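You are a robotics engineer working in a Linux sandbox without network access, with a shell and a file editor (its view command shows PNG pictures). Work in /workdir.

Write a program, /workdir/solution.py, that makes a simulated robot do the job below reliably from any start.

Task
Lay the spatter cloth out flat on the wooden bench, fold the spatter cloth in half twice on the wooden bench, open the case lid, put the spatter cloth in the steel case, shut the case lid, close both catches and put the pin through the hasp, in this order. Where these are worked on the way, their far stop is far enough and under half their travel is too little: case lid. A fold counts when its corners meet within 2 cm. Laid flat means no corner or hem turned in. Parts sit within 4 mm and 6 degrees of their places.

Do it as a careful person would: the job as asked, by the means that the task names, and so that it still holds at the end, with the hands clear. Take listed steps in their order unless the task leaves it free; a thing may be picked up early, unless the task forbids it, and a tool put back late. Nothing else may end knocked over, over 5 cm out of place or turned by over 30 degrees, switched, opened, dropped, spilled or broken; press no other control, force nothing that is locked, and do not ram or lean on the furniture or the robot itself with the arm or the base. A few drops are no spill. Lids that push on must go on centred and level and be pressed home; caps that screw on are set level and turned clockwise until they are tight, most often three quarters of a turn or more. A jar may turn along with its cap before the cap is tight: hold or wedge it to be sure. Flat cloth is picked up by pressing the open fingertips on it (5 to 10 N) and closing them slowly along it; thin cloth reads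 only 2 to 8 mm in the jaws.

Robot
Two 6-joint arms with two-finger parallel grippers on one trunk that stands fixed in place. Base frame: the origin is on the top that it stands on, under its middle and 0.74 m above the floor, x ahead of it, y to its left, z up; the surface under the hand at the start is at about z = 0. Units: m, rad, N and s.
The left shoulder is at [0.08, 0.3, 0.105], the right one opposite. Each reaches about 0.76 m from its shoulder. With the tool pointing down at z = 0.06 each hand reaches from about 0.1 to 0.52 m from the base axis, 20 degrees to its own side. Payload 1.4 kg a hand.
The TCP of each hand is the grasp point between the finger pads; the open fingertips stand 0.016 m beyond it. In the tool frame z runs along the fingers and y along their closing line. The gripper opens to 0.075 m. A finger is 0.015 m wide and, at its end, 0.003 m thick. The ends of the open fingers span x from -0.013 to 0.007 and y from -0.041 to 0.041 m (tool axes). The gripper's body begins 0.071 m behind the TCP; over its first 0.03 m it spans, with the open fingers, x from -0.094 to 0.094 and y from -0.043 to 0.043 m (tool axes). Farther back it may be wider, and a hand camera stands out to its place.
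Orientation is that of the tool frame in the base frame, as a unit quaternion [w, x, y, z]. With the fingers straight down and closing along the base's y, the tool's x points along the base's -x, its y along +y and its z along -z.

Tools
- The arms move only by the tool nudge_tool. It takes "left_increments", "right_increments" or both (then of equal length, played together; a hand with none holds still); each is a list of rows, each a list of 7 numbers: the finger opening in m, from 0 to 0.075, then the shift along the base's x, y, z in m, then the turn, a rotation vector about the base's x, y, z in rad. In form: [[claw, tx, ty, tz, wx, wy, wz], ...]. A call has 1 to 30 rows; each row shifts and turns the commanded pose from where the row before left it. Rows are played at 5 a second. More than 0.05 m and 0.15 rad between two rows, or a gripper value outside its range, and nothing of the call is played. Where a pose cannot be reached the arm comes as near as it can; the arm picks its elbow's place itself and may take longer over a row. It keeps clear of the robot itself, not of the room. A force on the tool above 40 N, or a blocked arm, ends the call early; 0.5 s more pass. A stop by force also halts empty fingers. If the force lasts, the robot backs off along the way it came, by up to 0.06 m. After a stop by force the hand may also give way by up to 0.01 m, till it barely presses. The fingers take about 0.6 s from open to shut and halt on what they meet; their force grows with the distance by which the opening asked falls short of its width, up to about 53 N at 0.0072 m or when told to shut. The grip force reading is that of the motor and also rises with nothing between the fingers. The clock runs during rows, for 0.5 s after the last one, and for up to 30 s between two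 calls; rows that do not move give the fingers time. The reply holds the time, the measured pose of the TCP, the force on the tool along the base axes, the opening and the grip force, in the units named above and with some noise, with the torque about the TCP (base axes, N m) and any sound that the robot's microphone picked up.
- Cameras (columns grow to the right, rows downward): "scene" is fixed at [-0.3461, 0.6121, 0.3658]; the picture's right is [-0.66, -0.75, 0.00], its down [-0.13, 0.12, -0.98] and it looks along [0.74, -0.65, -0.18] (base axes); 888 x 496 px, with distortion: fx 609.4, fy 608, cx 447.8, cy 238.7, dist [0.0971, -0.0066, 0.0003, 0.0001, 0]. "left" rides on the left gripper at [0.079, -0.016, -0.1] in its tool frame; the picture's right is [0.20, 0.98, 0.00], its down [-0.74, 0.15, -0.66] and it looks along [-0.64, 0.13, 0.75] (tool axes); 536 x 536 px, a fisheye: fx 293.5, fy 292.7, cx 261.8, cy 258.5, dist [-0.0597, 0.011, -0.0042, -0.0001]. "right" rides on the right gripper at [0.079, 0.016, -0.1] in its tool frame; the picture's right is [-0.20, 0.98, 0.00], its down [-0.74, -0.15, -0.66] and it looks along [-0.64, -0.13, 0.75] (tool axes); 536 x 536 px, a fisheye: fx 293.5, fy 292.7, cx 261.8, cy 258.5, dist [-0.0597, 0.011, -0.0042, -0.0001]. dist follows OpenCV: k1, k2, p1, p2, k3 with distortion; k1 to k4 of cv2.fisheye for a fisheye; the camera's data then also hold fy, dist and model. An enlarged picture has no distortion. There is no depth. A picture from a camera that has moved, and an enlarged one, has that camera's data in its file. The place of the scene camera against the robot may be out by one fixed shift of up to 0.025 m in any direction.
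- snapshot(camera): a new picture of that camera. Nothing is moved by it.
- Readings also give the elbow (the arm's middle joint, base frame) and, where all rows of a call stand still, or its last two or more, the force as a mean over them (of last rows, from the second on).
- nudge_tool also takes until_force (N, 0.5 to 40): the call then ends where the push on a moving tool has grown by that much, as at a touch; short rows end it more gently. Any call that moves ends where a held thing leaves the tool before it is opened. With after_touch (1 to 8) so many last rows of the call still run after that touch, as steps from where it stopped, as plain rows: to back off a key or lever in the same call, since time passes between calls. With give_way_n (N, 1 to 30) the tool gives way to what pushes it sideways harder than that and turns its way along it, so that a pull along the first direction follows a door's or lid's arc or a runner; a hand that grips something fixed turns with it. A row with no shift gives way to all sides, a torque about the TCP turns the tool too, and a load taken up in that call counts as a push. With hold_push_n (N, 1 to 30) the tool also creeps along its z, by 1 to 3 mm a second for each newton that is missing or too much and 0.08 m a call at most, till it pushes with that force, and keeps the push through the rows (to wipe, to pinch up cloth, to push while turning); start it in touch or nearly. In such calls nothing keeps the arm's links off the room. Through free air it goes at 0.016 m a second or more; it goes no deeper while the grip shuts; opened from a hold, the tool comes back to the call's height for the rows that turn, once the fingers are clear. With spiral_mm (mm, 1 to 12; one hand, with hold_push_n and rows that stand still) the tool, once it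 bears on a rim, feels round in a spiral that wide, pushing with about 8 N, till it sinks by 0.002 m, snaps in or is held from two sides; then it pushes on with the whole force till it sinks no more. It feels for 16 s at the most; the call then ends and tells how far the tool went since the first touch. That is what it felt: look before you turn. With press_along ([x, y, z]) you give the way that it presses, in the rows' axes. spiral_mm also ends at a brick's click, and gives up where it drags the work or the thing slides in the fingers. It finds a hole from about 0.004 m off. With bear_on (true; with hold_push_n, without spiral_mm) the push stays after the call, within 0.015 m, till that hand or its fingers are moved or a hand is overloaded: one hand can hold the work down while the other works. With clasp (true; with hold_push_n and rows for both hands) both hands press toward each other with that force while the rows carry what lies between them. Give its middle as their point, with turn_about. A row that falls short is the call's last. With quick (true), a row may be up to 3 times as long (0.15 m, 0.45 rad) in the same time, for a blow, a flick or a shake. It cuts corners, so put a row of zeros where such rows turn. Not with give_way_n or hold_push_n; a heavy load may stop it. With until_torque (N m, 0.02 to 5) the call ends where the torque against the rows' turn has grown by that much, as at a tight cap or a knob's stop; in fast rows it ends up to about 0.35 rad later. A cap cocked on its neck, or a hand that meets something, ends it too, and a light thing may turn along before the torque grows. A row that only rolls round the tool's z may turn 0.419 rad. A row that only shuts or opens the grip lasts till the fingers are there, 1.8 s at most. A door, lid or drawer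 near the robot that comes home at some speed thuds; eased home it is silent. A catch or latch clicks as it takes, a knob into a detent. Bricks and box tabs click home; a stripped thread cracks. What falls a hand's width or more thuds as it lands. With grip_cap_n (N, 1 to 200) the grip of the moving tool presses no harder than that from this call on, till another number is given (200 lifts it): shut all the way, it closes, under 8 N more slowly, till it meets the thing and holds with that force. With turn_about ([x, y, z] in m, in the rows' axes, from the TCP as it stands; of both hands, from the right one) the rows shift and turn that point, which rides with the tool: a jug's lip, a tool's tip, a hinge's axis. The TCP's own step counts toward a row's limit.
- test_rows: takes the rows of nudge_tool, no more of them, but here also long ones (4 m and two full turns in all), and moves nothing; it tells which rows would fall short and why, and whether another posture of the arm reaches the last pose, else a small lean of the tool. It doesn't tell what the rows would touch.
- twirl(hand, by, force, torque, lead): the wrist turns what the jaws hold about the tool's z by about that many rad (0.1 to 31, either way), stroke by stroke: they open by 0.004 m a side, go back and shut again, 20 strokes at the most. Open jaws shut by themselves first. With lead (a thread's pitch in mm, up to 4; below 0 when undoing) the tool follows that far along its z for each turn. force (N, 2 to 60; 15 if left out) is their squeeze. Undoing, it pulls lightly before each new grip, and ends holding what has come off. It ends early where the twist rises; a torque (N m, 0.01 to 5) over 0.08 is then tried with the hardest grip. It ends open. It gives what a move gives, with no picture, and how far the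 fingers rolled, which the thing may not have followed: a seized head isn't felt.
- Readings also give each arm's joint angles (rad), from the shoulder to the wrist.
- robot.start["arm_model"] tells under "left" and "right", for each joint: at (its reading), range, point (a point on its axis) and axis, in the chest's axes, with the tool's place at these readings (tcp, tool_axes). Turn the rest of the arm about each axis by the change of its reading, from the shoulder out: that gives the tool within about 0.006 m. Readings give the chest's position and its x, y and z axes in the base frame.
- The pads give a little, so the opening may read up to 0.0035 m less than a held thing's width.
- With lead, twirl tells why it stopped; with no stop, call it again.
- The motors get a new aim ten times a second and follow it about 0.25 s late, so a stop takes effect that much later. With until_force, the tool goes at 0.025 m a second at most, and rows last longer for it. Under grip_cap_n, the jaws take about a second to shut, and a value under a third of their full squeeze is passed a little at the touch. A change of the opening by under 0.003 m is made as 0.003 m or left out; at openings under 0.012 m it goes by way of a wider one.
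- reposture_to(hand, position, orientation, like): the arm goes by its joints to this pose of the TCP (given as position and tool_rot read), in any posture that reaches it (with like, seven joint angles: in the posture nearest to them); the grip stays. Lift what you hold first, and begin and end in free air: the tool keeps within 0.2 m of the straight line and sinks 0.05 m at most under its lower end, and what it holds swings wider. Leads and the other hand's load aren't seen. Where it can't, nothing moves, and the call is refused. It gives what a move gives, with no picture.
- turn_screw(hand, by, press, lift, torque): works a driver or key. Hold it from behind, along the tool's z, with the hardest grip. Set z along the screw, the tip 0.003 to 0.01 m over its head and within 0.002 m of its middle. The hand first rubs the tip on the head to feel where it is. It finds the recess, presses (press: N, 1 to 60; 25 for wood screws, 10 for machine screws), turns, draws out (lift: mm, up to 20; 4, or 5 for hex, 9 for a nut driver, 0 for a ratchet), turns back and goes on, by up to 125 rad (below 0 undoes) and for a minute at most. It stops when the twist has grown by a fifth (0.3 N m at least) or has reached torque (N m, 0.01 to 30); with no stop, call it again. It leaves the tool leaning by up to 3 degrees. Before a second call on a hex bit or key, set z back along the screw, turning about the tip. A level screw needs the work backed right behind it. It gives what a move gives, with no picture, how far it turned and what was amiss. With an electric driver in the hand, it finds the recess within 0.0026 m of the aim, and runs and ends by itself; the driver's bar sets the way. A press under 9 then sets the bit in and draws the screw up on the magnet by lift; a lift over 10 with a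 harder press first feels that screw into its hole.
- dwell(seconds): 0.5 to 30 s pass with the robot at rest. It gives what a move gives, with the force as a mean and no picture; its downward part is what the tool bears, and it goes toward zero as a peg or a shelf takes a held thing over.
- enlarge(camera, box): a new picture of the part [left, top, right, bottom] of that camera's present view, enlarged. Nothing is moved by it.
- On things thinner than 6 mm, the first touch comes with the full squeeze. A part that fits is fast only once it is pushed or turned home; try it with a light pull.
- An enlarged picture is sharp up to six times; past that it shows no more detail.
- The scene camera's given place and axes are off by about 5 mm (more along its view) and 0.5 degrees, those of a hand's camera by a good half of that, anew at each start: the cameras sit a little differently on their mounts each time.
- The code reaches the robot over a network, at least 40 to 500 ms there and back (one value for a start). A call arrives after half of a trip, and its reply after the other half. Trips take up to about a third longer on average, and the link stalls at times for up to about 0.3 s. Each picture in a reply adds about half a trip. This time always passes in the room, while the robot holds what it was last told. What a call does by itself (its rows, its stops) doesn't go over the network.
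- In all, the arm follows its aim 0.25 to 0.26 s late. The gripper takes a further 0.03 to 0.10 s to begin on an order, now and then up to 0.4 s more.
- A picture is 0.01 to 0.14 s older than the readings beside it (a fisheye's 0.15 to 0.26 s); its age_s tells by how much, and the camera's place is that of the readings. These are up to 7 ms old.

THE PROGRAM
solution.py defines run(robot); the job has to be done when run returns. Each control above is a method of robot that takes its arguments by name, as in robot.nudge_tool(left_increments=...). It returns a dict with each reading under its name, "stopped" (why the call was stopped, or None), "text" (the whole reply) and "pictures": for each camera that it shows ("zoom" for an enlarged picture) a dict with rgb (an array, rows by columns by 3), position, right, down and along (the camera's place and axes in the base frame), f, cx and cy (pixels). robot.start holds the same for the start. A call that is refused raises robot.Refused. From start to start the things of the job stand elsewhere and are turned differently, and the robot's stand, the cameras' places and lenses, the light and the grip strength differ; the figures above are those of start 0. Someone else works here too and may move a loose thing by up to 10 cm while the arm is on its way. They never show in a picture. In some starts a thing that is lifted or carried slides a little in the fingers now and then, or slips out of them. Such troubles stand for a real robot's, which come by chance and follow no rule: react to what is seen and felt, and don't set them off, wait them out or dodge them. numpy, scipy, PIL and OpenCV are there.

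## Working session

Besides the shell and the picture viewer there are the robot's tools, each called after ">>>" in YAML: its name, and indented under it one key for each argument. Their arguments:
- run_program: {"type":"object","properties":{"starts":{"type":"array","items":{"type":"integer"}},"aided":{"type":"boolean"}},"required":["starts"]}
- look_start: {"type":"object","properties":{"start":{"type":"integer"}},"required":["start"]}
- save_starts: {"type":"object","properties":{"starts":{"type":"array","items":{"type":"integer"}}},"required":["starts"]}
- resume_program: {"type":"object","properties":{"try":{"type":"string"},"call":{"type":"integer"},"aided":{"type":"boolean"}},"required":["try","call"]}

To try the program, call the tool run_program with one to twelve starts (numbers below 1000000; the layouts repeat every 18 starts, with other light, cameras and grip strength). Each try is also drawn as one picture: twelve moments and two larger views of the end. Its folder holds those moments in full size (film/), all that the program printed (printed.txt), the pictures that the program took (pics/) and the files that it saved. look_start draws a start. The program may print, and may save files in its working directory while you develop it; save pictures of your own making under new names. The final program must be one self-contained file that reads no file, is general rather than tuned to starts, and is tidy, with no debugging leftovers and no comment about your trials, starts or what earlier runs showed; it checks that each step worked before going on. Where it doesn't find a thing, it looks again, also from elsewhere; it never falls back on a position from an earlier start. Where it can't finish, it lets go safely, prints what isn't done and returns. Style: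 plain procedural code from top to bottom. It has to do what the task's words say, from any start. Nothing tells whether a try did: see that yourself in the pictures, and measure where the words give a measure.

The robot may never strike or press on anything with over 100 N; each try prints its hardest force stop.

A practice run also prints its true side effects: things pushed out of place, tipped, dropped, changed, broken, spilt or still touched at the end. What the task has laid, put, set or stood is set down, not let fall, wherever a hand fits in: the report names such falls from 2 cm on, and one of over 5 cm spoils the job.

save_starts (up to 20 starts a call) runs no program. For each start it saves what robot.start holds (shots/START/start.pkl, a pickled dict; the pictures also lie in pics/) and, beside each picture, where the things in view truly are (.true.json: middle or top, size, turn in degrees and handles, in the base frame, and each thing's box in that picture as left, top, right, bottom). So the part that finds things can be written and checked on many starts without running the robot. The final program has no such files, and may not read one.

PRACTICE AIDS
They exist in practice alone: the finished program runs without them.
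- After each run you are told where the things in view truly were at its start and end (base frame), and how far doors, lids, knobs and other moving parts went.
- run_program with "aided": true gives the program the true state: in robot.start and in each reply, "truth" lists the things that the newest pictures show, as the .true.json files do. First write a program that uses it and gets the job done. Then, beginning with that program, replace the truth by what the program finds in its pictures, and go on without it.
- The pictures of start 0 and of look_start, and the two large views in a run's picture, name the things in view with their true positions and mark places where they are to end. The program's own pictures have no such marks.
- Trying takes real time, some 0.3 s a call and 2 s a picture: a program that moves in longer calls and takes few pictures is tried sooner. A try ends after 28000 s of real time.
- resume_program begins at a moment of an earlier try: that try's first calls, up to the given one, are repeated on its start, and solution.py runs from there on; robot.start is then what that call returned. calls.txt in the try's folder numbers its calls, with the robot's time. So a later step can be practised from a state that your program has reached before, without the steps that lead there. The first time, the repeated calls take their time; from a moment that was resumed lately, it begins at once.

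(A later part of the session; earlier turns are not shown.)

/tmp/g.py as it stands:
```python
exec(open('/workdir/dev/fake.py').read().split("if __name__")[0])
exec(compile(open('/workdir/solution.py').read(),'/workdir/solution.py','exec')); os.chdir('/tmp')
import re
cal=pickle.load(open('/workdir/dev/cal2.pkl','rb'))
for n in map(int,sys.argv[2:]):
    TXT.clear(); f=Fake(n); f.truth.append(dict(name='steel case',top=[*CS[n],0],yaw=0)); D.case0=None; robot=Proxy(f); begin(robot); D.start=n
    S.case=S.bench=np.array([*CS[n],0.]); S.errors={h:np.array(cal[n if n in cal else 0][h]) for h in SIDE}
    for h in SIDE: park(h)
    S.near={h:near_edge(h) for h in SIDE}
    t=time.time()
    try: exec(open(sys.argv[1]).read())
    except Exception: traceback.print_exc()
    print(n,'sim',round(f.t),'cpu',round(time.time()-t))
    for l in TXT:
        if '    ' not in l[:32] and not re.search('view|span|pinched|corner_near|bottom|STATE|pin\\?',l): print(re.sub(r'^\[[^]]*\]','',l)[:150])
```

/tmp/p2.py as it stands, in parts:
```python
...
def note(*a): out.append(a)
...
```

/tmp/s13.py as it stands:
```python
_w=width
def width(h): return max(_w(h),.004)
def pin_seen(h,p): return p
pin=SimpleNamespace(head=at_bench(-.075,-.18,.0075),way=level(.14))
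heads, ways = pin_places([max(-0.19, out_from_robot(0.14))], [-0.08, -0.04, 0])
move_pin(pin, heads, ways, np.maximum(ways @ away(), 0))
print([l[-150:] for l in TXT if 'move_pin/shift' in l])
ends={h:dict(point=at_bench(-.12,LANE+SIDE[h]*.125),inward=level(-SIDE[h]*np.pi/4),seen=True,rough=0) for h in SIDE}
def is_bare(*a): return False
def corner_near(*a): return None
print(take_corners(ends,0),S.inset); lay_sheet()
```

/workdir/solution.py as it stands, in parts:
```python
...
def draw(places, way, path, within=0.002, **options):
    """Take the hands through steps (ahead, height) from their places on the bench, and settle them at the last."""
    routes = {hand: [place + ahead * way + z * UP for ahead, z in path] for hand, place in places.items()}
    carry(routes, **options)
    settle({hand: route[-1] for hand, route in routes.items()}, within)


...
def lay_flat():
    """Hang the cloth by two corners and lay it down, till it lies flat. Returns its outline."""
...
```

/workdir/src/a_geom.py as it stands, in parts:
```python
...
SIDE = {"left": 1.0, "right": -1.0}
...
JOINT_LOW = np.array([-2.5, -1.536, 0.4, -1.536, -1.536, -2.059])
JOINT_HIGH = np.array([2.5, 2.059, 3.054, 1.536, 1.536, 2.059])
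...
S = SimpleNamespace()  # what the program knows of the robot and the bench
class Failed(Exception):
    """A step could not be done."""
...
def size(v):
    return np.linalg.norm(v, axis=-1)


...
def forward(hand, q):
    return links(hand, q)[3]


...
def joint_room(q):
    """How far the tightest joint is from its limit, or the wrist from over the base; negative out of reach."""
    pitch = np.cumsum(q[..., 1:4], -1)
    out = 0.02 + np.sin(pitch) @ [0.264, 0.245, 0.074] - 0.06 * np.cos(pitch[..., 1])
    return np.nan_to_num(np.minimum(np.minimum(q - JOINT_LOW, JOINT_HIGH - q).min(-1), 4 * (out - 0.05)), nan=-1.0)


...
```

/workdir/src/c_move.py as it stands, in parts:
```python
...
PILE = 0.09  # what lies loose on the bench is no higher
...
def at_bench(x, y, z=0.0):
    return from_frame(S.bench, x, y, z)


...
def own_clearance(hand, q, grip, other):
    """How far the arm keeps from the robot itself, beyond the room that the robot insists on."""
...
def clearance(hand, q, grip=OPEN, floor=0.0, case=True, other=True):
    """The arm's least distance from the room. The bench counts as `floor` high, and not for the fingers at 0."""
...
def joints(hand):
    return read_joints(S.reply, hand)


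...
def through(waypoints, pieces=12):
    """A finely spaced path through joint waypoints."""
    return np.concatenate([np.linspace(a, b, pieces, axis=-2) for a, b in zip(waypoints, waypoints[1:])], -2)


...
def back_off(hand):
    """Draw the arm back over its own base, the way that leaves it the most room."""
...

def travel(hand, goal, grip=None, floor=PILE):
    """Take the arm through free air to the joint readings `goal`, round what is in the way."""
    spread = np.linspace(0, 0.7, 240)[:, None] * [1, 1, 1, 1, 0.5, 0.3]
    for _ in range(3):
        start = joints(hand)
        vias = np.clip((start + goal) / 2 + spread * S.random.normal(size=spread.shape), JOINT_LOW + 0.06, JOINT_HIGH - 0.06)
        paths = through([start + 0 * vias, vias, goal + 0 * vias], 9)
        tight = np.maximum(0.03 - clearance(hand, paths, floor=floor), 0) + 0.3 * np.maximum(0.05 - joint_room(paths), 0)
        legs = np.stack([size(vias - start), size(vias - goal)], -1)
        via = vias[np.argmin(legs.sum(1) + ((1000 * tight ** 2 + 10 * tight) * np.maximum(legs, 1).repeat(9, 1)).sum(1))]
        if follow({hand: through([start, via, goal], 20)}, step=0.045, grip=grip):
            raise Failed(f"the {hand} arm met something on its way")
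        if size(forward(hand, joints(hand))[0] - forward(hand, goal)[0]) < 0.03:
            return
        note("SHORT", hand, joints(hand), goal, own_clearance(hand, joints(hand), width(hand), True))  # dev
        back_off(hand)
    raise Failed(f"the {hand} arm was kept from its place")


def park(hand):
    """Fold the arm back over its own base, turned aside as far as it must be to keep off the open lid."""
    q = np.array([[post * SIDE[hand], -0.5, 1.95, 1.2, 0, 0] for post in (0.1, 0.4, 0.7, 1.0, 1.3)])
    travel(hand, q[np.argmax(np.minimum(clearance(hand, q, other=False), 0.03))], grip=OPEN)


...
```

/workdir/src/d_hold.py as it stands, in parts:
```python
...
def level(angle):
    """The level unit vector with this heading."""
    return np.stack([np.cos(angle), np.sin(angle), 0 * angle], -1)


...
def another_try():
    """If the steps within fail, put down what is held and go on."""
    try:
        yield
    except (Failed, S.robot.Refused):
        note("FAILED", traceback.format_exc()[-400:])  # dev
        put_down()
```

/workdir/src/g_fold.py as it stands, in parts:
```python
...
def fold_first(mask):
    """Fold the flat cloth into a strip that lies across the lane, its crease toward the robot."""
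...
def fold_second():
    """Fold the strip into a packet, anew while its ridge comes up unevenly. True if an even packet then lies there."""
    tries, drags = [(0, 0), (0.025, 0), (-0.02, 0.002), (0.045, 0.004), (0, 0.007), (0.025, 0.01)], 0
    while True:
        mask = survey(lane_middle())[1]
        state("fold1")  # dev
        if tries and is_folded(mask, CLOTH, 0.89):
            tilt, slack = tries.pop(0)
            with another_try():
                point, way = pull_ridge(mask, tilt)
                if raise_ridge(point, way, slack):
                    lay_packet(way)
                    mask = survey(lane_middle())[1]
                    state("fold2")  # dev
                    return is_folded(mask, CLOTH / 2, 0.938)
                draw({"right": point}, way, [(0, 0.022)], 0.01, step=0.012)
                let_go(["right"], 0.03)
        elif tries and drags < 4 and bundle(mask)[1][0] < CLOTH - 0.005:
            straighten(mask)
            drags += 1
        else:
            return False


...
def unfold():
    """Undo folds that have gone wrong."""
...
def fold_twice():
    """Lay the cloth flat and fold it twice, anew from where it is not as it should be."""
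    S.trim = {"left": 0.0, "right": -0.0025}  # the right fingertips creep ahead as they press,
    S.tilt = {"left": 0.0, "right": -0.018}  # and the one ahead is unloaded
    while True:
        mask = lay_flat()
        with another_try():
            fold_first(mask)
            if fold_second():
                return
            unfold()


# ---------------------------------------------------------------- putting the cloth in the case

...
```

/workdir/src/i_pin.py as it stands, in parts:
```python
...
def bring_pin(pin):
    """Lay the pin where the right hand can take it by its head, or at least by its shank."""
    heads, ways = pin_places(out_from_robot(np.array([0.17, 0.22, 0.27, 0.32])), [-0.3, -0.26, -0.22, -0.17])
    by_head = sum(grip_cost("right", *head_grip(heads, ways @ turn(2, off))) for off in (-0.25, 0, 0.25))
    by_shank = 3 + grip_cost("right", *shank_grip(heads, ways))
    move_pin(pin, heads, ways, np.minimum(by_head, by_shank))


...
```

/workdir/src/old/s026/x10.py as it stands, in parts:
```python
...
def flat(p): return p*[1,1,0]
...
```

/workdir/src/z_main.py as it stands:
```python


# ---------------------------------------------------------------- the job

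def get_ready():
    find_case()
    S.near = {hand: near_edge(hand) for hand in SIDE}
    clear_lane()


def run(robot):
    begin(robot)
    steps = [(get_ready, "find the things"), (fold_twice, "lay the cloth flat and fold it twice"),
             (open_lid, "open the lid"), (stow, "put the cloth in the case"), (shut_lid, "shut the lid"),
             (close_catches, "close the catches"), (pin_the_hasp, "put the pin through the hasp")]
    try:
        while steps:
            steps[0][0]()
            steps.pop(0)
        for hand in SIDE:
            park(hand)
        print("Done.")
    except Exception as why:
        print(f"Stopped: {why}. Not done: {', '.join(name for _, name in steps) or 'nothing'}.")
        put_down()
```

View /workdir/runs/052_start231/film.png

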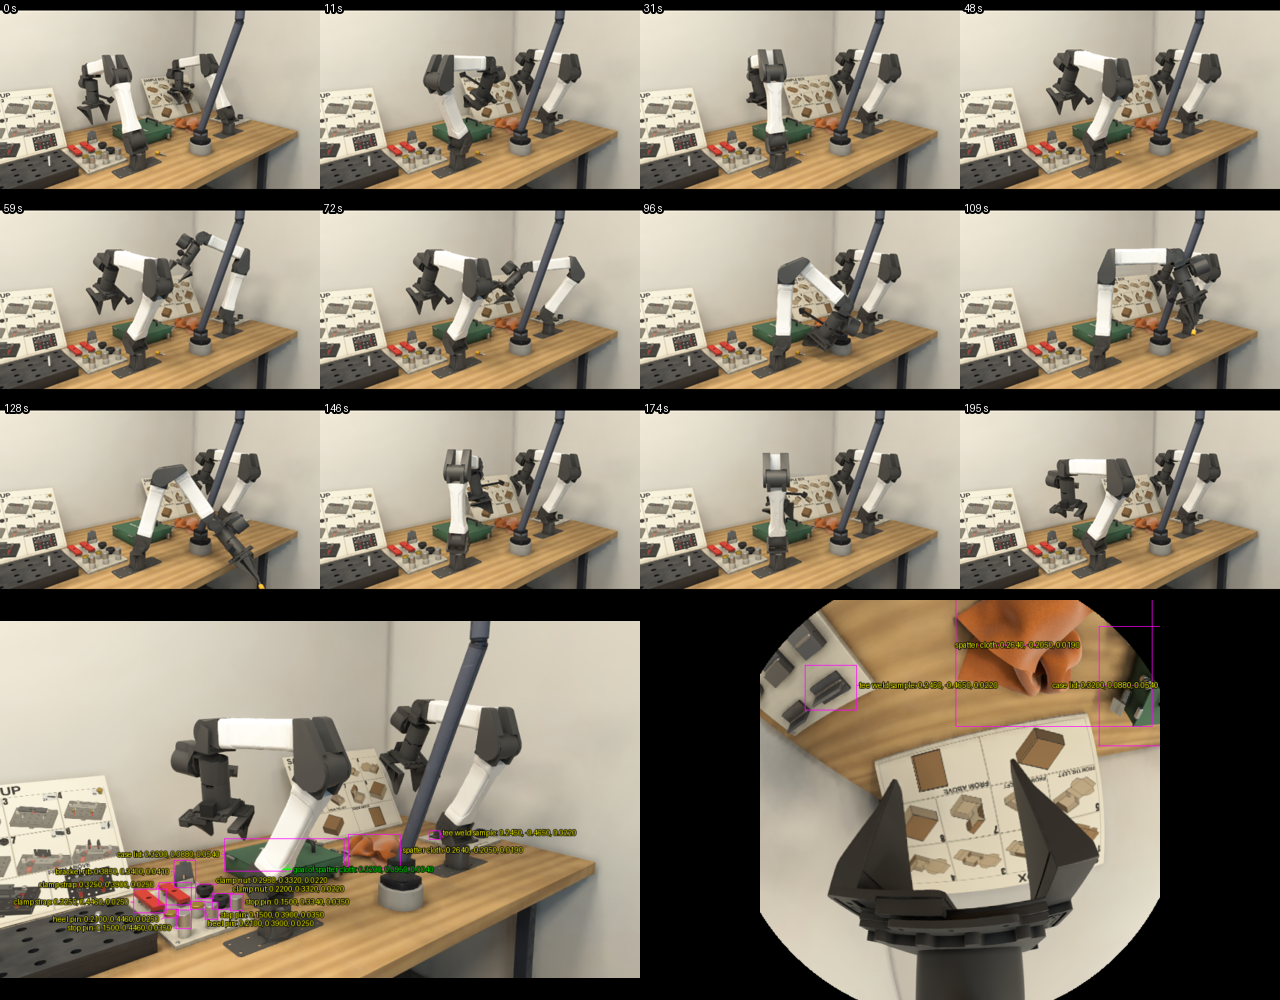

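```bash
cd /workdir; python3 - <<'EOF'
s=open('src/c_move.py').read()
a=s.index('def travel('); b=s.index('def park(')
s=s[:a]+'''def route_to(hand, goal, floor):
    """A joint path to the readings `goal`, by one turning point, round what is in the way."""
    start, spread = joints(hand), np.linspace(0, 0.7, 240)[:, None] * [1, 1, 1, 1, 0.5, 0.3]
    vias = np.clip((start + goal) / 2 + spread * S.random.normal(size=spread.shape), JOINT_LOW + 0.06, JOINT_HIGH - 0.06)
    paths = through([start + 0 * vias, vias, goal + 0 * vias], 9)
    tight = np.maximum(0.03 - clearance(hand, paths, floor=floor), 0) + 0.3 * np.maximum(0.05 - joint_room(paths), 0)
    legs = np.stack([size(vias - start), size(vias - goal)], -1)
    via = vias[np.argmin(legs.sum(1) + ((1000 * tight ** 2 + 10 * tight) * np.maximum(legs, 1).repeat(9, 1)).sum(1))]
    return through([start, via, goal], 20)


def travel(hand, goal, grip=None, floor=PILE):
    """Take the arm through free air to the joint readings `goal`. Where the robot is in its way, it backs off first."""
    for attempt in range(3):
        path = route_to(hand, goal, floor)
        room = own_clearance(hand, path, width(hand), True)
        if attempt or room.min() < min(room[-1], 0) - 0.015:
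            note("BACK", hand, attempt, room.min(), room[0], room[-1])  # dev
            back_off(hand)
            path = route_to(hand, goal, floor)
        if follow({hand: path}, step=0.045, grip=grip):
            raise Failed(f"the {hand} arm met something on its way")
        if size(forward(hand, joints(hand))[0] - forward(hand, goal)[0]) < 0.03:
            return
        note("SHORT", hand, joints(hand), goal, own_clearance(hand, joints(hand), width(hand), True))  # dev
    raise Failed(f"the {hand} arm was kept from its place")


'''+s[b:]
open('src/c_move.py','w').write(s)
EOF
cat > /tmp/s14.py <<'EOF'
_w=width
def width(h): return max(_w(h),.004)
def pin_seen(h,p): return p
for k in range(5):
    park('left')
    pin=SimpleNamespace(head=at_bench(-0.2256,0.078,.0075),way=level(np.radians(-161)))
    _f=follow
    def follow(paths,*a,**k):
        for h,p in paths.items():
            if len(p)!=25: note('path',h,own_clearance(h,p,width(h),True).min(),clearance(h,p,width(h)).min(),p[:,0].min())
        return _f(paths,*a,**k)
    bring_pin(pin); follow=_f
EOF
python3 dev/mk.py x25; python3 /tmp/g.py /tmp/s14.py 15 2>&1 | cut -c1-150 | grep -v "path right";  for n in 1 9 17 4; do python3 /tmp/g.py /tmp/s11.py $n 2>&1 | grep "BACK\|SHORT\|Error\|sim"; done; cat /tmp/s11.py
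```

```text
15 sim 177 cpu 13
 move_pin left 4.709 [0.027,0.0,-0.6] [-0.2256,0.078,0.0075] [-0.15,-0.3,0.0075]
 BACK left 0 -0.03685 0.05306 -0.0131
 path left 0.05306 0.05306 -0.1754
 path left -0.02359 -0.02359 -2.182
 BACK left 0 -0.07812 0.02102 0.04175
 path left 0.02102 0.02102 -2.254
 path left 0.0203 0.0203 -2.254
 move_pin left 4.709 [0.027,0.0,-0.6] [-0.2256,0.078,0.0075] [-0.15,-0.3,0.0075]
 path left -0.0131 -0.0131 -2.182
 BACK left 0 -0.05926 0.02102 0.04175
 path left 0.02102 0.02102 -2.203
 path left 0.03341 0.03341 -2.203
 move_pin left 4.709 [0.027,0.0,-0.6] [-0.2256,0.078,0.0075] [-0.15,-0.3,0.0075]
 path left -0.0131 -0.0131 -2.182
 BACK left 0 -0.05566 0.02102 0.04175
 path left 0.02102 0.02102 -2.288
 path left 0.03156 0.03156 -2.288
 move_pin left 4.709 [0.027,0.0,-0.6] [-0.2256,0.078,0.0075] [-0.15,-0.3,0.0075]
 path left -0.0131 -0.0131 -2.182
 BACK left 0 -0.06241 0.02102 0.04175
 path left 0.02102 0.02102 -2.21
 path left 0.03399 0.03399 -2.21
 move_pin left 4.709 [0.027,0.0,-0.6] [-0.2256,0.078,0.0075] [-0.15,-0.3,0.0075]
 path left -0.0131 -0.0131 -2.182
 BACK left 0 -0.0516 0.02102 0.04175
 path left 0.02102 0.02102 -2.295
 path left 0.0208 0.0208 -2.295
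TypeError: raise_ridge() takes 2 positional arguments but 3 were given
1 sim 101 cpu 15
TypeError: raise_ridge() takes 2 positional arguments but 3 were given
9 sim 101 cpu 15
TypeError: raise_ridge() takes 2 positional arguments but 3 were given
17 sim 99 cpu 16
TypeError: raise_ridge() takes 2 positional arguments but 3 were given
4 sim 104 cpu 16
def holds(h): return True
_w=width
WID=[.004]
def width(h): return max(_w(h),WID[0])
def fakemask(x0,x1,y0,y1):
    m=np.zeros((len(MAP_X),len(MAP_Y)),np.uint8); m[np.ix_((MAP_X>x0)&(MAP_X<x1),(MAP_Y>y0)&(MAP_Y<y1))]=1; return m
_h=hems_about; _e=on_edge
def hems_about(v,w,i,o,at): _h(v,w,i,o,at); return (.152,.152) if at==.03 else (.08,.084) if at==.06 else ((.1,.1) if tip_pose("left")[0][2]>.04 else (.131,.131)) if at<0 else (.12,.12)
def on_edge(v,e,i):
    try: _e(v,e,i)
    except Failed: pass
    return e
def true_corners(): return np.array([at_bench(out_from_robot(.37),-.25)]*4)
look('right'); S.trim=dict.fromkeys(SIDE,0.); S.tilt=dict(left=.03,right=-.06)
x0=min(out_from_robot(.445),.105)-.21
MASKS=[fakemask(x0,x0+.155,-.44,-.24),fakemask(x0,x0+.155,-.485,-.175),fakemask(x0,x0+.155,-.485,-.175),fakemask(out_from_robot(.22),out_from_robot(.38),-.425,-.265),fakemask(x0,x0+.155,-.485,-.175)]
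def survey(m): park('left'); park('right'); return [],MASKS.pop(0)
_rr=raise_ridge; OK=[False,True]
def raise_ridge(p,w): _rr(p,w); return OK.pop(0)
def stretch(m): return .26
for name,job in dict(f1=lambda:fold_first(fakemask(x0-.06,x0+.243,-.483,-.18)),f2=lambda:print(fold_second()),
   op=lambda:(WID.__setitem__(0,.0023),unfold(),WID.__setitem__(0,.004)), 
   st=lambda:(setattr(S,'lid_open',True),lay_in_case(take_packet(fakemask(out_from_robot(.22),out_from_robot(.38),-.425,-.265),.011)))).items():
    note('JOB',name); job(); park('left'); park('right')
```

```bash
cd /workdir; cat src/h_case.py; sed -n 1,40p src/a_geom.py; grep -h "SHORT" runs/051*/log.txt runs/047*/log.txt | cut -c1-150 | head -40
```

```text
# ---------------------------------------------------------------- the lid and the catches

HINGE, HANDLE = np.array([0, 0.115, 0.05]), np.array([0, -0.065, 0.081])  # in the case's frame, when shut
LID_STOP = np.radians(102)
CATCH_PIVOT, CATCH_TAB = np.array([0, -0.118, 0.015]), np.array([0, -0.135, 0.0625])
CATCH_OPEN, CATCH_X = np.radians(50), (-0.07, 0.07)


def swung(points, pivot, angle):
    """Where points of the case lie in the room when turned by angles about an axis along the hinge."""
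    return at_case(*np.moveaxis((turn(0, angle) @ (points - pivot)[..., None])[..., 0] + pivot, -1, 0))


def best_path(hand, options, grip, **room):
    """Of several (cost, fingertip places, tool axes), the one that leaves the arm the most room."""
    costs = []
    for cost, tips, R in options:
        q = joints_at(hand, np.r_[tips, tips - 0.045 * R[:, :, 2]], np.r_[R, R])
        costs.append(cost + np.nan_to_num(strain(hand, q, grip, **room) + 0.03 * (q[:, 4:] ** 2).sum(1), nan=1e6).max())
    note("best_path", hand, min(costs), options[np.argmin(costs)][2][0][:, 2], options[np.argmin(costs)][2][0][:, 0])  # dev
    if min(costs) > 6:
        raise Failed("a place is out of reach")
    return options[np.argmin(costs)][1:]


def swing_lid(first, last):
    """Take the lid's handle with the left hand and swing it from one angle to another. True if the hand kept it."""
    angles, options = np.linspace(first, last, 30), []
    for x, lean, share in itertools.product((0, 0.02), np.arange(-0.4, 1.01, 0.1), (0.7, 0.6, 0.5)):
        R = turn(2, S.case[2]) @ turn(0, -share * angles) @ hand_axes(0, lean)
        options.append((5 * x + lean ** 2 + (0.7 - share) ** 2, swung(HANDLE + [x, 0, 0], HINGE, -angles) + 0.011 * R[:, :, 2], R))
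    tips, R = best_path("left", options, 0.012, case=False)
    travel("left", joints_at("left", tips[0] - 0.045 * R[0, :, 2], R[0]), grip=0.032)
    look("left")  # dev
    go("left", tips[0] - 0.018 * R[0, :, 2], R[0], step=0.02)
    settle({"left": tips[0] - 0.018 * R[0, :, 2]}, 0.002)
    shift(["left"], 0.018 * R[0, :, 2], 0.01)
    settle({"left": tips[0]}, 0.003)
    fingers(["left"], [0] * 6, grip_cap_n=15)
    look("left")  # dev
    path = joints_at("left", tips, R)
    kept = 0.004 < width("left") < 0.02 and not follow({"left": path[:26]}, 0.015) and not follow({"left": path[25:]}, 0.005)
    kept = kept and 0.004 < width("left") < 0.02
    note("lid", kept, tip_pose("left")[0] - tips[-1], D.truth["case lid"]["now"])  # dev
    scene()  # dev
    fingers(["left"], [0.02, 0.03, 0.03], grip_cap_n=200)
    shift(["left"], -0.045 * R[-1, :, 2], 0.02)
    return kept


def open_lid():
    for _ in range(3):
        if not locate_case("right"):
            break
        park("right")
        swing_lid(0, LID_STOP + 0.02)
        if lid_is_up():
            S.lid_open = True
            return
    raise Failed("the lid is not open")


def lid_is_up():
    """True if the green of the lid stands high behind the hinge."""
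    S.lid_open, was_open = True, S.lid_open
    park("left")
    x, y = np.meshgrid(np.linspace(-0.08, 0.08, 5), np.linspace(-0.1, -0.03, 4))
    spots = swung(np.stack([x, y, 0 * x + 0.05], -1), HINGE, -LID_STOP)
    view = look_over("right", spots, distance=0.45, from_side=True)
    S.lid_open = was_open
    green = sample(view, greenness(view["rgb"]), spots)
    note("lid up?", np.mean(green > 0.1), D.truth["case lid"]["now"])  # dev
    return np.mean(green > 0.1) > 0.6


def shut_lid():
    for _ in range(3):
        park("right")
        swing_lid(LID_STOP, -0.03)
        if not lid_is_up():
            S.lid_open = False
            if locate_case("right"):
                return
            break
    raise Failed("the lid is not shut")


def clicked():
    return "click" in S.reply["text"]


def push_catch(x):
    """Lift a catch's tab along its arc on the slanting side of the right hand's shut fingers. True if it clicks home."""
    angles, options, inward = np.linspace(CATCH_OPEN + 0.2, 0.1, 20), [], level(S.case[2] + np.pi / 2)
    tabs = swung(CATCH_TAB + [x, 0, 0], CATCH_PIVOT, angles)
    for slant, roll, bearing in itertools.product((0.7, 0.8, 0.9), np.arange(4) * np.pi / 2, (-0.2, 0, 0.2)):
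        R = turn(2, heading(inward) + bearing) @ turn(1, -slant) @ turn(2, roll) @ DOWN
        face = unit(np.cross(R[:, 2], -level(S.case[2])))
        thick = np.interp(face @ R[:, 0], [-1, 0, 1], [0.016, 0.006, 0.008])
        options.append(((slant - 0.8) ** 2 + bearing ** 2, tabs + 0.011 * R[:, 2] - thick * face, np.array([R] * len(tabs))))
    tips, R = best_path("right", options, 0, case=False)
    tips[:, 2] = np.maximum(tips[:, 2], 0.009)
    ready = tips[0] - 0.04 * inward + 0.015 * UP
    travel("right", joints_at("right", ready + 0.04 * UP, R[0]), grip=0, floor=0.02)
    go("right", ready, R[0], step=0.02)
    go("right", tips[0], R[0], step=0.015)
    settle({"right": tips[0]}, 0.002)
    stopped = follow({"right": joints_at("right", tips, R)}, 0.006)
    for _ in range(8):
        if clicked() or stopped or -(S.reply["right_force"] @ inward) > 15:
            break
        stopped = shift(["right"], 0.004 * inward)
    home = clicked()
    shift(["right"], -0.05 * R[0, :, 2] - 0.02 * inward)
    scene(); note("catch", home, [(k, t["now"]) for k, t in D.truth.items() if "catch" in k])  # dev
    return home or clicked()


def close_catches():
    for x in CATCH_X:
        if not (push_catch(x) or locate_case("right") and push_catch(x)):
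            raise Failed("a catch did not click")
"""Lay the spatter cloth flat, fold it twice, shut it in the steel case, close the catches and pin the hasp."""
import contextlib
import itertools
from types import SimpleNamespace

import cv2
import numpy as np
from scipy.ndimage import label, map_coordinates
from scipy.optimize import least_squares
from scipy.spatial.transform import Rotation
from scipy.stats import theilslopes

# ---------------------------------------------------------------- the arms

SIDE = {"left": 1.0, "right": -1.0}
OTHER = {"left": "right", "right": "left"}
JOINT_LOW = np.array([-2.5, -1.536, 0.4, -1.536, -1.536, -2.059])
JOINT_HIGH = np.array([2.5, 2.059, 3.054, 1.536, 1.536, 2.059])
DOWN = np.diag([-1.0, 1.0, -1.0])
UP = np.array([0.0, 0.0, 1.0])
TIP = np.array([0.003, 0.0, 0.016])  # between the fingertips, in tool axes
OPEN = 0.075

S = SimpleNamespace()  # what the program knows of the robot and the bench


class Failed(Exception):
    """A step could not be done."""


def unit(v):
    v = np.asarray(v, float)
    return v / (np.linalg.norm(v, axis=-1, keepdims=True) + 1e-12)


def size(v):
    return np.linalg.norm(v, axis=-1)


def turn(axis, angle):
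[135 t=237 w=384] SHORT right [-0.302,-0.869,2.292,1.333,-0.4308,1.773] [-0.2173,-0.5801,2.1185,1.3444,-0.4123,1.7589] 0.02945
[680 t=1134 w=2277] SHORT left [-2.037,0.056,2.183,1.365,-0.3612,0.642] [-0.9313,0.9044,0.9543,1.2267,0.5794,-1.6708] -0.003897
[682 t=1136 w=2281] SHORT left [-2.037,0.056,2.183,1.365,-0.3612,0.642] [-0.9313,0.9044,0.9543,1.2267,0.5794,-1.6708] -0.003897
[684 t=1138 w=2286] SHORT left [-2.037,0.056,2.183,1.365,-0.3612,0.642] [-0.9313,0.9044,0.9543,1.2267,0.5794,-1.6708] -0.003897
[722 t=1188 w=2348] SHORT left [-2.086,0.119,2.178,1.374,-0.3792,0.672] [-0.9313,0.9044,0.9543,1.2267,0.5794,-1.6708] 0.003157
[724 t=1190 w=2352] SHORT left [-2.086,0.119,2.178,1.374,-0.3792,0.672] [-0.9313,0.9044,0.9543,1.2267,0.5794,-1.6708] 0.003157
[726 t=1192 w=2356] SHORT left [-2.079,0.113,2.176,1.374,-0.3772,0.672] [-0.9313,0.9044,0.9543,1.2267,0.5794,-1.6708] 0.001803
[732 t=1199 w=2365] SHORT left [-2.077,0.122,2.175,1.374,-0.3772,0.665] [-1.14,-0.2342,1.976,1.3981,0.0236,-0.0272] -0.01305
[733 t=1201 w=2367] SHORT left [-2.035,0.037,2.173,1.377,-0.3732,0.642] [-1.14,-0.2342,1.976,1.3981,0.0236,-0.0272] -0.01819
```

```bash
cd /workdir; python3 - <<'EOF'
def sub(f,a,b):
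    s=open(f).read(); assert s.count(a)==1,(f,a,s.count(a)); open(f,'w').write(s.replace(a,b))
sub('src/a_geom.py','''    """A step could not be done."""

''','''    """A step could not be done."""


def report(text):
    print(f"{S.reply['clock']:4.0f} s  {text}")

''')
sub('src/d_hold.py','''    except (Failed, S.robot.Refused):
''','''    except (Failed, S.robot.Refused) as why:
        report(f"Trying again: {why}.")
''')
sub('src/g_fold.py','''        mask = lay_flat()
        with another_try():
            fold_first(mask)
            if fold_second():
                return
            unfold()
''','''        mask = lay_flat()
        report("The cloth lies flat.")
        with another_try():
            fold_first(mask)
            if fold_second():
                return
            report("Trying again: the corners do not meet.")
            unfold()
''')
sub('src/g_fold.py','''                draw({"right": point}, way, [(0, 0.022)], 0.01, step=0.012)
''','''                report("Trying again: the second ridge came up unevenly.")
                draw({"right": point}, way, [(0, 0.022)], 0.01, step=0.012)
''')
sub('src/z_main.py','''            steps.pop(0)
        for hand in SIDE:
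            park(hand)
        print("Done.")
    except Exception as why:
        print(f"Stopped''','''            report(f"Done: {steps.pop(0)[1]}.")
        for hand in SIDE:
            park(hand)
    except Exception as why:
        report(f"Stopped''')
EOF
sed -i 's/def raise_ridge(p,w): _rr(p,w);/def raise_ridge(p,w,s): _rr(p,w,s);/' /tmp/s11.py
python3 dev/mk.py x25; for n in 1 9; do python3 /tmp/g.py /tmp/s11.py $n 2>&1 | grep "BACK\|SHORT\|Error\|sim\|JOB\| s  "; done; python3 /tmp/g.py /tmp/s13.py 9 | grep "BACK\|SHORT\|Error\|sim"
python3 dev/mk.py final; python3 -m py_compile solution.py; grep -n "note(\|state(\|scene(\|D\.\|truth\|LOG\|# dev" solution.py; wc solution.py; python3 - <<'EOF'
import ast,re,builtins
s=open('/workdir/solution.py').read(); t=ast.parse(s)
defs=[n.name for n in t.body if isinstance(n,(ast.FunctionDef,ast.ClassDef))]
for n in t.body:
    if isinstance(n,ast.Assign):
        for x in ast.walk(n.targets[0]):
            if isinstance(x,ast.Name): defs.append(x.id)
    if isinstance(n,(ast.Import,ast.ImportFrom)): defs+= [a.asname or a.name for a in n.names]
print('unused',[d for d in defs if len(re.findall(r'\b'+d+r'\b',s))<2])
stored={x.id for x in ast.walk(t) if isinstance(x,ast.Name) and isinstance(x.ctx,ast.Store)}|{a.arg for x in ast.walk(t) if isinstance(x,ast.arguments) for a in x.args+x.kwonlyargs+[y for y in (x.vararg,x.kwarg) if y]}|{x.name for x in ast.walk(t) if isinstance(x,(ast.FunctionDef,ast.ExceptHandler))}
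print('undefined',{x.id for x in ast.walk(t) if isinstance(x,ast.Name) and isinstance(x.ctx,ast.Load)}-set(defs)-stored-set(dir(builtins)))
for f in t.body:
    if isinstance(f,ast.FunctionDef):
        st={x.id for x in ast.walk(f) if isinstance(x,ast.Name) and isinstance(x.ctx,ast.Store)}|{a.arg for a in f.args.args}
        ld={x.id for x in ast.walk(f) if isinstance(x,ast.Name) and isinstance(x.ctx,ast.Load)}
        if st-ld-{'_'}: print(f.name,'unused locals',st-ld-{'_'})
        loc=st|{a.arg for x in ast.walk(f) if isinstance(x,ast.arguments) for a in x.args+x.kwonlyargs+[y for y in (x.vararg,x.kwarg) if y]}|{x.name for x in ast.walk(f) if isinstance(x,(ast.FunctionDef,ast.ExceptHandler))}
        u=ld-loc-set(defs)-set(dir(builtins))
        if u: print(f.name,'undefined',u)
print(max(map(len,s.splitlines())), sum(len(l)>130 for l in s.splitlines()))
EOF
```

```text
 112 s  Trying again: the second ridge came up unevenly.
1 sim 257 cpu 40
 JOB f1
 JOB f2
 JOB op
 JOB st
 112 s  Trying again: the second ridge came up unevenly.
9 sim 259 cpu 39
 JOB f1
 JOB f2
 JOB op
 JOB st
9 sim 77 cpu 8
  2189  13632 101513 solution.py
unused ['label', 'TUCK']
undefined set()
outline_miss unused locals {'k'}
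pull_ridge unused locals {'cost'}
move_pin unused locals {'cost'}
152 9
```

```bash
cd /workdir; cat src/e_see.py | grep -v "# dev$"; sed -n 1,200p src/b_calib.py | grep -v "# dev$"
```

```text
# ---------------------------------------------------------------- seeing the cloth

CLOTH = 0.303  # its side
CELL = 0.001
MAP_X, MAP_Y = np.arange(-0.40, 0.25, CELL), np.arange(-0.70, 0.0, CELL)  # in the bench's frame


def tints(view):
    """How much redder than green, and how much greener than blue, each pixel is; and the same for the wood."""
    rgb = np.log(cv2.GaussianBlur(view["rgb"].astype(np.float32), (0, 0), 0.8) + 3)
    red, yellow = rgb[..., 0] - rgb[..., 1], rgb[..., 1] - rgb[..., 2]
    wood = (red > 0.08) & (red < 0.33) & (yellow > 0.2) & (yellow < 0.55)
    usual = (np.median(red[wood]), np.median(yellow[wood])) if wood.sum() > 3000 else (0.2, 0.35)
    return red - usual[0], yellow - usual[1]


def orangeness(view):
    """About 1 on the cloth and 0 on the wood."""
    red, yellow = tints(view)
    return np.where(red > yellow + 0.4, 0, (red - 0.4 * yellow) / 0.21)


def wooden(view):
    red, yellow = tints(view)
    return (abs(red) < 0.1) & (abs(yellow) < 0.17) & (orangeness(view) < 0.5)


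def unhidden(view):
    """The pixels that are inside the lens's circle and not behind the fingers or an arm."""
    mask = np.zeros(view["rgb"].shape[:2], np.uint8)
    cv2.circle(mask, (int(view["cx"]), int(view["cy"])), 272, 1, -1)
    mask[:3] = mask[:, :3] = mask[:, -3:] = mask[355:] = 0
    p, R = true_tool(view["hand"], view["q"], S.errors[view["hand"]])
    finger = np.array([[0.009, -0.002, 0.019], [0.009, 0.006, 0.019], [0.009, 0.03, -0.054], [0.009, 0.03, -0.07],
                       [-0.05, -0.002, -0.06], [-0.013, -0.002, 0.016]]) + [0, view["grip"] / 2, 0]
    for side in (1, -1):
        cv2.fillPoly(mask, [project(view, p + (finger * [1, side, 1]) @ R.T).round().astype(np.int32)], 0)
    small = rays(view, np.mgrid[0:mask.shape[0]:4, 0:mask.shape[1]:4][::-1].transpose(1, 2, 0) + 1.5)
    hidden = behind_arms(view["eye"], small.reshape(-1, 3), *view["arms"]).reshape(small.shape[:2])
    return mask * ~cv2.resize(hidden.astype(np.uint8), mask.shape[::-1], interpolation=cv2.INTER_NEAREST).astype(bool)


def map_points(z=0.001):
    return at_bench(MAP_X[:, None], MAP_Y, z)


def from_map(pixels, z=0.001):
    return at_bench(MAP_X[0] + CELL * pixels[..., 1], MAP_Y[0] + CELL * pixels[..., 0], z)


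def cloth_map(views, z=0.001):
    """The bench cells that the cloth covers in every view that shows them."""
    points = map_points(z)
    seen = [sample(view, unhidden(view), points) > 0.99 for view in views]
    orange = np.min([np.where(s, sample(view, orangeness(view), points), 9) for view, s in zip(views, seen)], 0)
    seen = np.any(seen, 0)
    mask = cv2.morphologyEx((seen & (orange > 0.5)).astype(np.uint8), cv2.MORPH_CLOSE, np.ones((5, 5)))
    parts = blobs(mask, 3000)
    return cv2.drawContours(0 * mask, [outline(parts[0])], -1, 1, -1) if parts else None


def corners_of(mask):
    """The sharp, square corners of an outline, each with its two straight edges and how far these run."""
    line = from_map(outline(mask).astype(float))
    run = np.r_[0, np.cumsum(size(np.diff(line[::5], axis=0)))]
    line = np.stack([np.interp(np.arange(0, run[-1], CELL), np.interp(np.arange(len(line)) / 5, np.arange(len(run)), run), c)
                     for c in line.T], -1)
    ahead, behind = unit(np.roll(line, -18, 0) - line), unit(np.roll(line, 18, 0) - line)
    sharp = np.where(np.cross(ahead, behind)[:, 2] > 0, (ahead * behind).sum(1), -1)
    found = []
    for k in np.nonzero((sharp > -0.55) & (sharp >= np.max([np.roll(sharp, s) for s in range(-14, 15)], 0)))[0]:
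        edges = []
        for way in (1, -1):
            side = line[(k + way * np.arange(4, 330)) % len(line)]
            for count in (22, 30, 45, 70, 100, 130, 160, 190, 210, 230, 250, 270, 290):
                middle = side[:count].mean(0)
                along = np.linalg.svd(side[:count] - middle, full_matrices=False)[2][0]
                bow = size(np.cross(side[:count] - middle, along)).max()
                if count > 22 and bow > 0.0015 + 0.015 * count * CELL:
                    break
                if count <= 45:
                    edge = dict(middle=middle, along=along * np.sign(along @ (middle - line[k])), bow=bow)
                edge["run"] = (count + 4) * CELL
            edges.append(edge)
        a, b = edges
        skew = np.arcsin(np.clip(a["along"] @ b["along"], -1, 1))
        if abs(skew) < 0.6:
            gone = np.linalg.lstsq(np.c_[a["along"], -b["along"]], b["middle"] - a["middle"], rcond=None)[0][0]
            point = a["middle"] + gone * a["along"]
            doubt = abs(skew) / 0.2 + size(line - point).min() / 0.004 + (a["bow"] + b["bow"]) / 0.004
            found.append(dict(point=point, edges=edges, inward=unit(a["along"] + b["along"]), doubt=doubt))
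    return found


def roughness(view, points):
    """How strongly the cloth's shading breaks at a grid of points 1 mm apart: hems and creases stand out."""
    shade = np.log(sample(view, view["rgb"].sum(-1, dtype=np.float32), points) + 10)
    return abs(cv2.GaussianBlur(shade, (0, 0), 1.2) - cv2.GaussianBlur(shade, (0, 0), 3))


def corners_in(view):
    """The corners that one view shows clear of anything that hides the cloth, with how rough each is."""
    mask, found = cloth_map([view]), []
    for corner in [] if mask is None else corners_of(mask):
        a, b = (edge["along"] for edge in corner["edges"])
        steps = np.arange(-0.006, 0.06, CELL)
        patch = corner["point"] + steps[:, None, None] * a + steps[:, None] * b
        seen = sample(view, unhidden(view), patch) > 0.99
        if seen[:25, :25].all():
            inner = roughness(view, patch[10:, 10:])[3:-10, 3:-10][seen[13:-10, 13:-10]]
            found.append(dict(corner, rough=np.percentile(inner, 97)))
    return found


def sure_corners(views):
    """The corners on which views from different sides agree, and which so lie on the bench; the surest first."""
    sightings = sorted((c for view in views for c in corners_in(view)), key=lambda c: c["doubt"])
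    sure = []
    while sightings:
        first = sightings[0]
        alike = [size(c["point"] - first["point"]) < 0.01 and c["inward"] @ first["inward"] > 0.9 for c in sightings]
        group = [c for c, same in zip(sightings, alike) if same]
        sightings = [c for c, same in zip(sightings, alike) if not same]
        if len(group) > 1:
            points, rough = np.array([c["point"] for c in group]), min(c["rough"] for c in group)
            doubt = np.mean([c["doubt"] for c in group]) + size(points.std(0)) / 0.003 + min(rough / 0.06, 1.5)
            sure.append(dict(first, point=points.mean(0), rough=rough, doubt=doubt))
    return sorted(sure, key=lambda c: c["doubt"])


def survey(middle):
    """Views of the cloth, sought first about `middle`, that show all its rim twice; and its outline."""
    park("left")
    views, spots = [], square(middle, 0.36)
    for _ in range(4):
        views.append(look_over("right", spots, views))
        mask = cloth_map(views)
        if mask is None:
            spots = square(middle, 0.5, 7)
            continue
        rim = outline(cv2.dilate(mask, np.ones((15, 15))))
        spots = from_map(rim[::len(rim) // 36])
        if (np.sum([shows("right", view["q"], spots)[0] for view in views], 0) >= 2).all():
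            break
    if mask is None:
        raise Failed("the cloth was not found")
    return views, mask


def rim_of(mask):
    return from_map(outline(mask).astype(float))


def middle_of(mask):
    return from_map(np.argwhere(mask).mean(0)[::-1], 0)


def edge_of(mask, outward):
    """Where an outline ends along `outward` from its middle."""
    rim = rim_of(mask) - middle_of(mask)
    ends = rim[abs(rim @ np.cross(UP, outward)) < 0.025] @ outward
    return middle_of(mask) + np.percentile(ends[ends > 0], 70) * outward


def reach_of(view, point, outward, steps, lines):
    """How far a view shows the cloth to reach from a point along `outward`; NaN if it shows no edge within the steps.

    The edge is traced on parallel lines that start so far beside the point."""
    grid = point * [1, 1, 0] + CELL * UP + steps[:, None] * outward + lines[:, None]
    seen, cloth = sample(view, unhidden(view), grid) > 0.99, sample(view, orangeness(view), grid) > 0.5
    edge = (cloth & seen)[:, :-6] & np.all([(seen & ~cloth)[:, k:k - 6] for k in range(1, 6)], 0)
    found = edge.any(1)
    ends = steps[np.argmax(edge[found] * np.arange(edge.shape[1]), 1)] + CELL / 2
    return theilslopes(ends, lines[found] @ np.cross(UP, outward), method="joint")[1] if found.sum() > 5 else np.nan


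def corner_near(view, point, inward, reach=0.03):
    """The square corner that a view shows about a point, as (place, inward), or None."""
    steps, fits = np.arange(-reach, reach + 0.02, CELL), []
    orange, clear = np.clip(orangeness(view), 0, 1), unhidden(view)
    for angle in np.arange(-0.3, 0.31, 0.05):
        a, b = level(heading(inward) + angle - np.pi / 4), level(heading(inward) + angle + np.pi / 4)
        patch = point + steps[:, None, None] * a + steps[:, None] * b
        seen = (sample(view, clear, patch) > 0.99) & (size(patch - point - 0.01 * inward) < reach + 0.008)
        votes = (2 * sample(view, orange, patch) - 1) * seen
        within = votes[::-1, ::-1].cumsum(0).cumsum(1)[::-1, ::-1]
        i, j = np.unravel_index(np.argmax(within), within.shape)
        wrong = np.maximum(votes, 0).sum() - within[i, j]
        edges = min(seen[max(i - 3, 0), j:j + 25].sum(), seen[i:i + 25, max(j - 3, 0)].sum())
        if min(i, j) > 2 and edges > 8 and within[i, j] > 120 and wrong < 0.15 * within[i, j]:
            fits.append((wrong, patch[i, j] - CELL / 2 * (a + b), unit(a + b)))
    return min(fits, key=lambda fit: fit[0])[1:] if fits else None


def into_cloth(corners):
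    """The way into the cloth from the hem between a left and a right corner."""
    return np.cross(UP, unit(corners["right"] - corners["left"]) * [1, 1, 0])


def bundle(mask):
    """The least rectangle round an outline: its corners from the near left one counterclockwise, and its sides."""
    box = from_map(cv2.boxPoints(cv2.minAreaRect(outline(mask))))
    box = box[np.argsort((heading(box - box.mean(0)) - S.bench[2] - np.pi / 2) % (2 * np.pi))]
    return box, size(box[[1, 3]] - box[0])


def outer_corners(mask):
    """The points of an outline that reach farthest toward the corners of its rectangle, in the same order."""
    rim, (box, _) = rim_of(mask), bundle(mask)
    sides = unit(box - np.roll(box, 1, 0))
    return rim[np.argmax(rim @ (sides - np.roll(sides, -1, 0)).T, 0)] * [1, 1, 0]


def spread_of(mask):
    """The share of the whole cloth's area that an outline covers."""
    return mask.sum() * (CELL / CLOTH) ** 2


def fill_of(mask):
    """The share of the least rectangle round it that an outline covers."""
    return mask.sum() * CELL ** 2 / bundle(mask)[1].prod()


def turn_between(before, after):
    """By how much an outline has turned counterclockwise since an earlier one."""
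    angles, reaches = np.radians(np.arange(0, 360, 5)), []
    for mask in (before, after):
        rim = rim_of(mask) - middle_of(mask)
        reaches.append([(size(rim) * (abs(wrap(heading(rim) - angle)) < 0.07)).max() for angle in angles])
    steps = np.arange(-4, 28)
    return angles[1] * steps[np.argmax([np.corrcoef(np.roll(reaches[0], k), reaches[1])[0, 1] for k in steps])]


# ---------------------------------------------------------------- finding the case and the arms' errors

CASE_HALF, CASE_TOP = 0.112, 0.054
ERROR_SPREAD = np.r_[np.radians([0.4, 0.7, 0.9, 2.5, 1.8, 2.3]), 0.012, 0.005, 0.005,
                     [0.003] * 3, np.radians([0.3, 0.3, 0.3, 0.3, 0.9])]


def blobs(mask, least=1):
    """The connected parts of a mask, largest first."""
    _, labels, stats, _ = cv2.connectedComponentsWithStats(mask.astype(np.uint8))
    area = stats[1:, cv2.CC_STAT_AREA]
    return [labels == k + 1 for k in np.argsort(-area) if area[k] >= least]


def outline(mask):
    return max(cv2.findContours(mask.astype(np.uint8), cv2.RETR_EXTERNAL, cv2.CHAIN_APPROX_NONE)[0], key=len)[:, 0]


def greenness(rgb):
    rgb = rgb.astype(np.float32)
    return (rgb[..., 1] - rgb[..., 0]) / (rgb.mean(-1) + 20)


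def case_mask(view):
    parts = blobs(cv2.GaussianBlur(greenness(view["rgb"]), (0, 0), 1) > 0.14, 1500)
    return parts[0] if parts else None


def case_outline(view):
    """Camera rays along the line where the green case stands out against the wood."""
    mask = case_mask(view)
    if mask is None:
        return np.zeros((0, 3))
    line = outline(mask).astype(float)
    along = unit(np.roll(line, -5, 0) - np.roll(line, 5, 0))[::4]
    line, out = line[::4], along[:, ::-1] * [-1, 1]
    steps = np.arange(-4, 5.01, 0.5)
    probes = (line[:, None] + out[:, None] * steps[:, None])[..., ::-1].transpose(2, 0, 1)
    red, green = (map_coordinates(view["rgb"][..., k].astype(float), probes, order=1) for k in (0, 1))
    tint = green - red
    inside, outside = tint[:, :3].mean(1), tint[:, -3:].mean(1)
    good = (inside > 4 + 0.1 * green[:, 1]) & (outside < -3 - 0.06 * red[:, -2])
    good &= size(line - [view["cx"], view["cy"]]) < 275
    share = np.clip((tint[good] - outside[good, None]) / (inside - outside)[good, None], 0, 1)
    return to_rays(view, line[good] + out[good] * (steps[0] + 0.5 * (share.sum(1, keepdims=True) - 0.5)))


def outline_miss(eye, directions, case):
    """The angle by which each ray passes outside the shut case at (x, y, yaw)."""
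    R = turn(2, case[2])
    half = np.array([CASE_HALF, CASE_HALF, CASE_TOP / 2])
    eye, directions = (eye - [case[0], case[1], half[2]]) @ R, directions @ R
    planes = []
    for i, j, k in ((0, 1, 2), (1, 2, 0), (2, 0, 1)):
        for a, b in ((1, 1), (1, -1), (-1, 1), (-1, -1)):
            if (a * eye[i] > half[i]) != (b * eye[j] > half[j]):
                normal = np.zeros(3)
                normal[i], normal[j] = a * abs(b * half[j] - eye[j]), b * abs(a * half[i] - eye[i])
                planes.append(unit(normal))
    return (directions @ np.transpose(planes)).max(1)


def outline_misses(case, lines):
    return np.concatenate([outline_miss(eye, directions, case) for eye, directions in lines])


def fingertip_pixels(views):
    """The two open fingertips: the top ends of what is dark in every picture of one hand."""
    bright = np.percentile([v["rgb"].max(-1) for v in views], 80, axis=0).astype(np.float32)
    view = dict(views[0])
    view["eye"], view["axes"] = true_camera(view["hand"], view["q"], 0 * ERROR_SPREAD)
    p, R = forward(view["hand"], view["q"])
    found = []
    for side in (-1, 1):
        tip = np.array([0.0065, side * 0.0395, 0.016])
        u, v = project(view, p + R @ tip).astype(int) - 25
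        window = cv2.resize(bright[v:v + 50, u:u + 50], None, fx=4, fy=4, interpolation=cv2.INTER_CUBIC)
        dark = blobs(window < (np.median(window[:40]) + np.percentile(window[-40:], 15)) / 2)
        if dark:
            rows, columns = np.nonzero(dark[0])
            top = columns[rows < rows.min() + 8].mean(), rows.min()
            found.append((tip, (np.array(top) + 0.5) / 4 - 0.5 + [u, v]))
    return found


def fit_errors(views, case, rest):
    """Both arms' errors and the case's place, from its outline in all views. rest: the joints at the start."""
    lines = [case_outline(v) for v in views]
    views = [(v, line) for v, line in zip(views, lines) if len(line) > 15]
    if min(sum(v["hand"] == hand for v, _ in views) for hand in SIDE) < 4:
        return case, S.errors, np.ones(1)
    tips = {h: fingertip_pixels([v for v, _ in views if v["hand"] == h]) for h in SIDE}

    def misses(x, scale):
        out = []
        for hand, errors in zip(SIDE, x[3:].reshape(2, -1)):
            own = [(v, line) for v, line in views if v["hand"] == hand]
            eyes, axes = true_camera(hand, np.array([v["q"] for v, _ in own]), errors)
            for (_, line), eye, A in zip(own, eyes, axes):
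                miss = outline_miss(eye, line @ A.T, x[:3]) / scale
                out.append(np.sign(miss) * np.sqrt(np.log1p(miss ** 2) * 16 / len(line)))
            view = dict(own[0][0], eye=eyes[0], axes=axes[0])
            p, R = true_tool(hand, view["q"], errors)
            out += [(project(view, p + R @ tip) - pixel) / 0.7 for tip, pixel in tips[hand]]
            out += [errors / ERROR_SPREAD, (true_tool(hand, rest[hand], errors)[0] - forward(hand, rest[hand])[0]) / 0.004]
        return np.concatenate(out)

    x = np.r_[case, 0 * ERROR_SPREAD, 0 * ERROR_SPREAD]
    for scale in (0.04, 0.01, 0.003):
        x = least_squares(misses, x, x_scale=np.r_[0.02, 0.02, 0.05, ERROR_SPREAD, ERROR_SPREAD], args=(scale,),
                          max_nfev=15).x
    errors = dict(zip(SIDE, x[3:].reshape(2, -1)))
    left_over = []
    for v, line in views:
        eye, A = true_camera(v["hand"], v["q"], errors[v["hand"]])
        left_over.append(np.median(abs(outline_miss(eye, line @ A.T, x[:3]))))
    return x[:3], errors, np.array(left_over)
```

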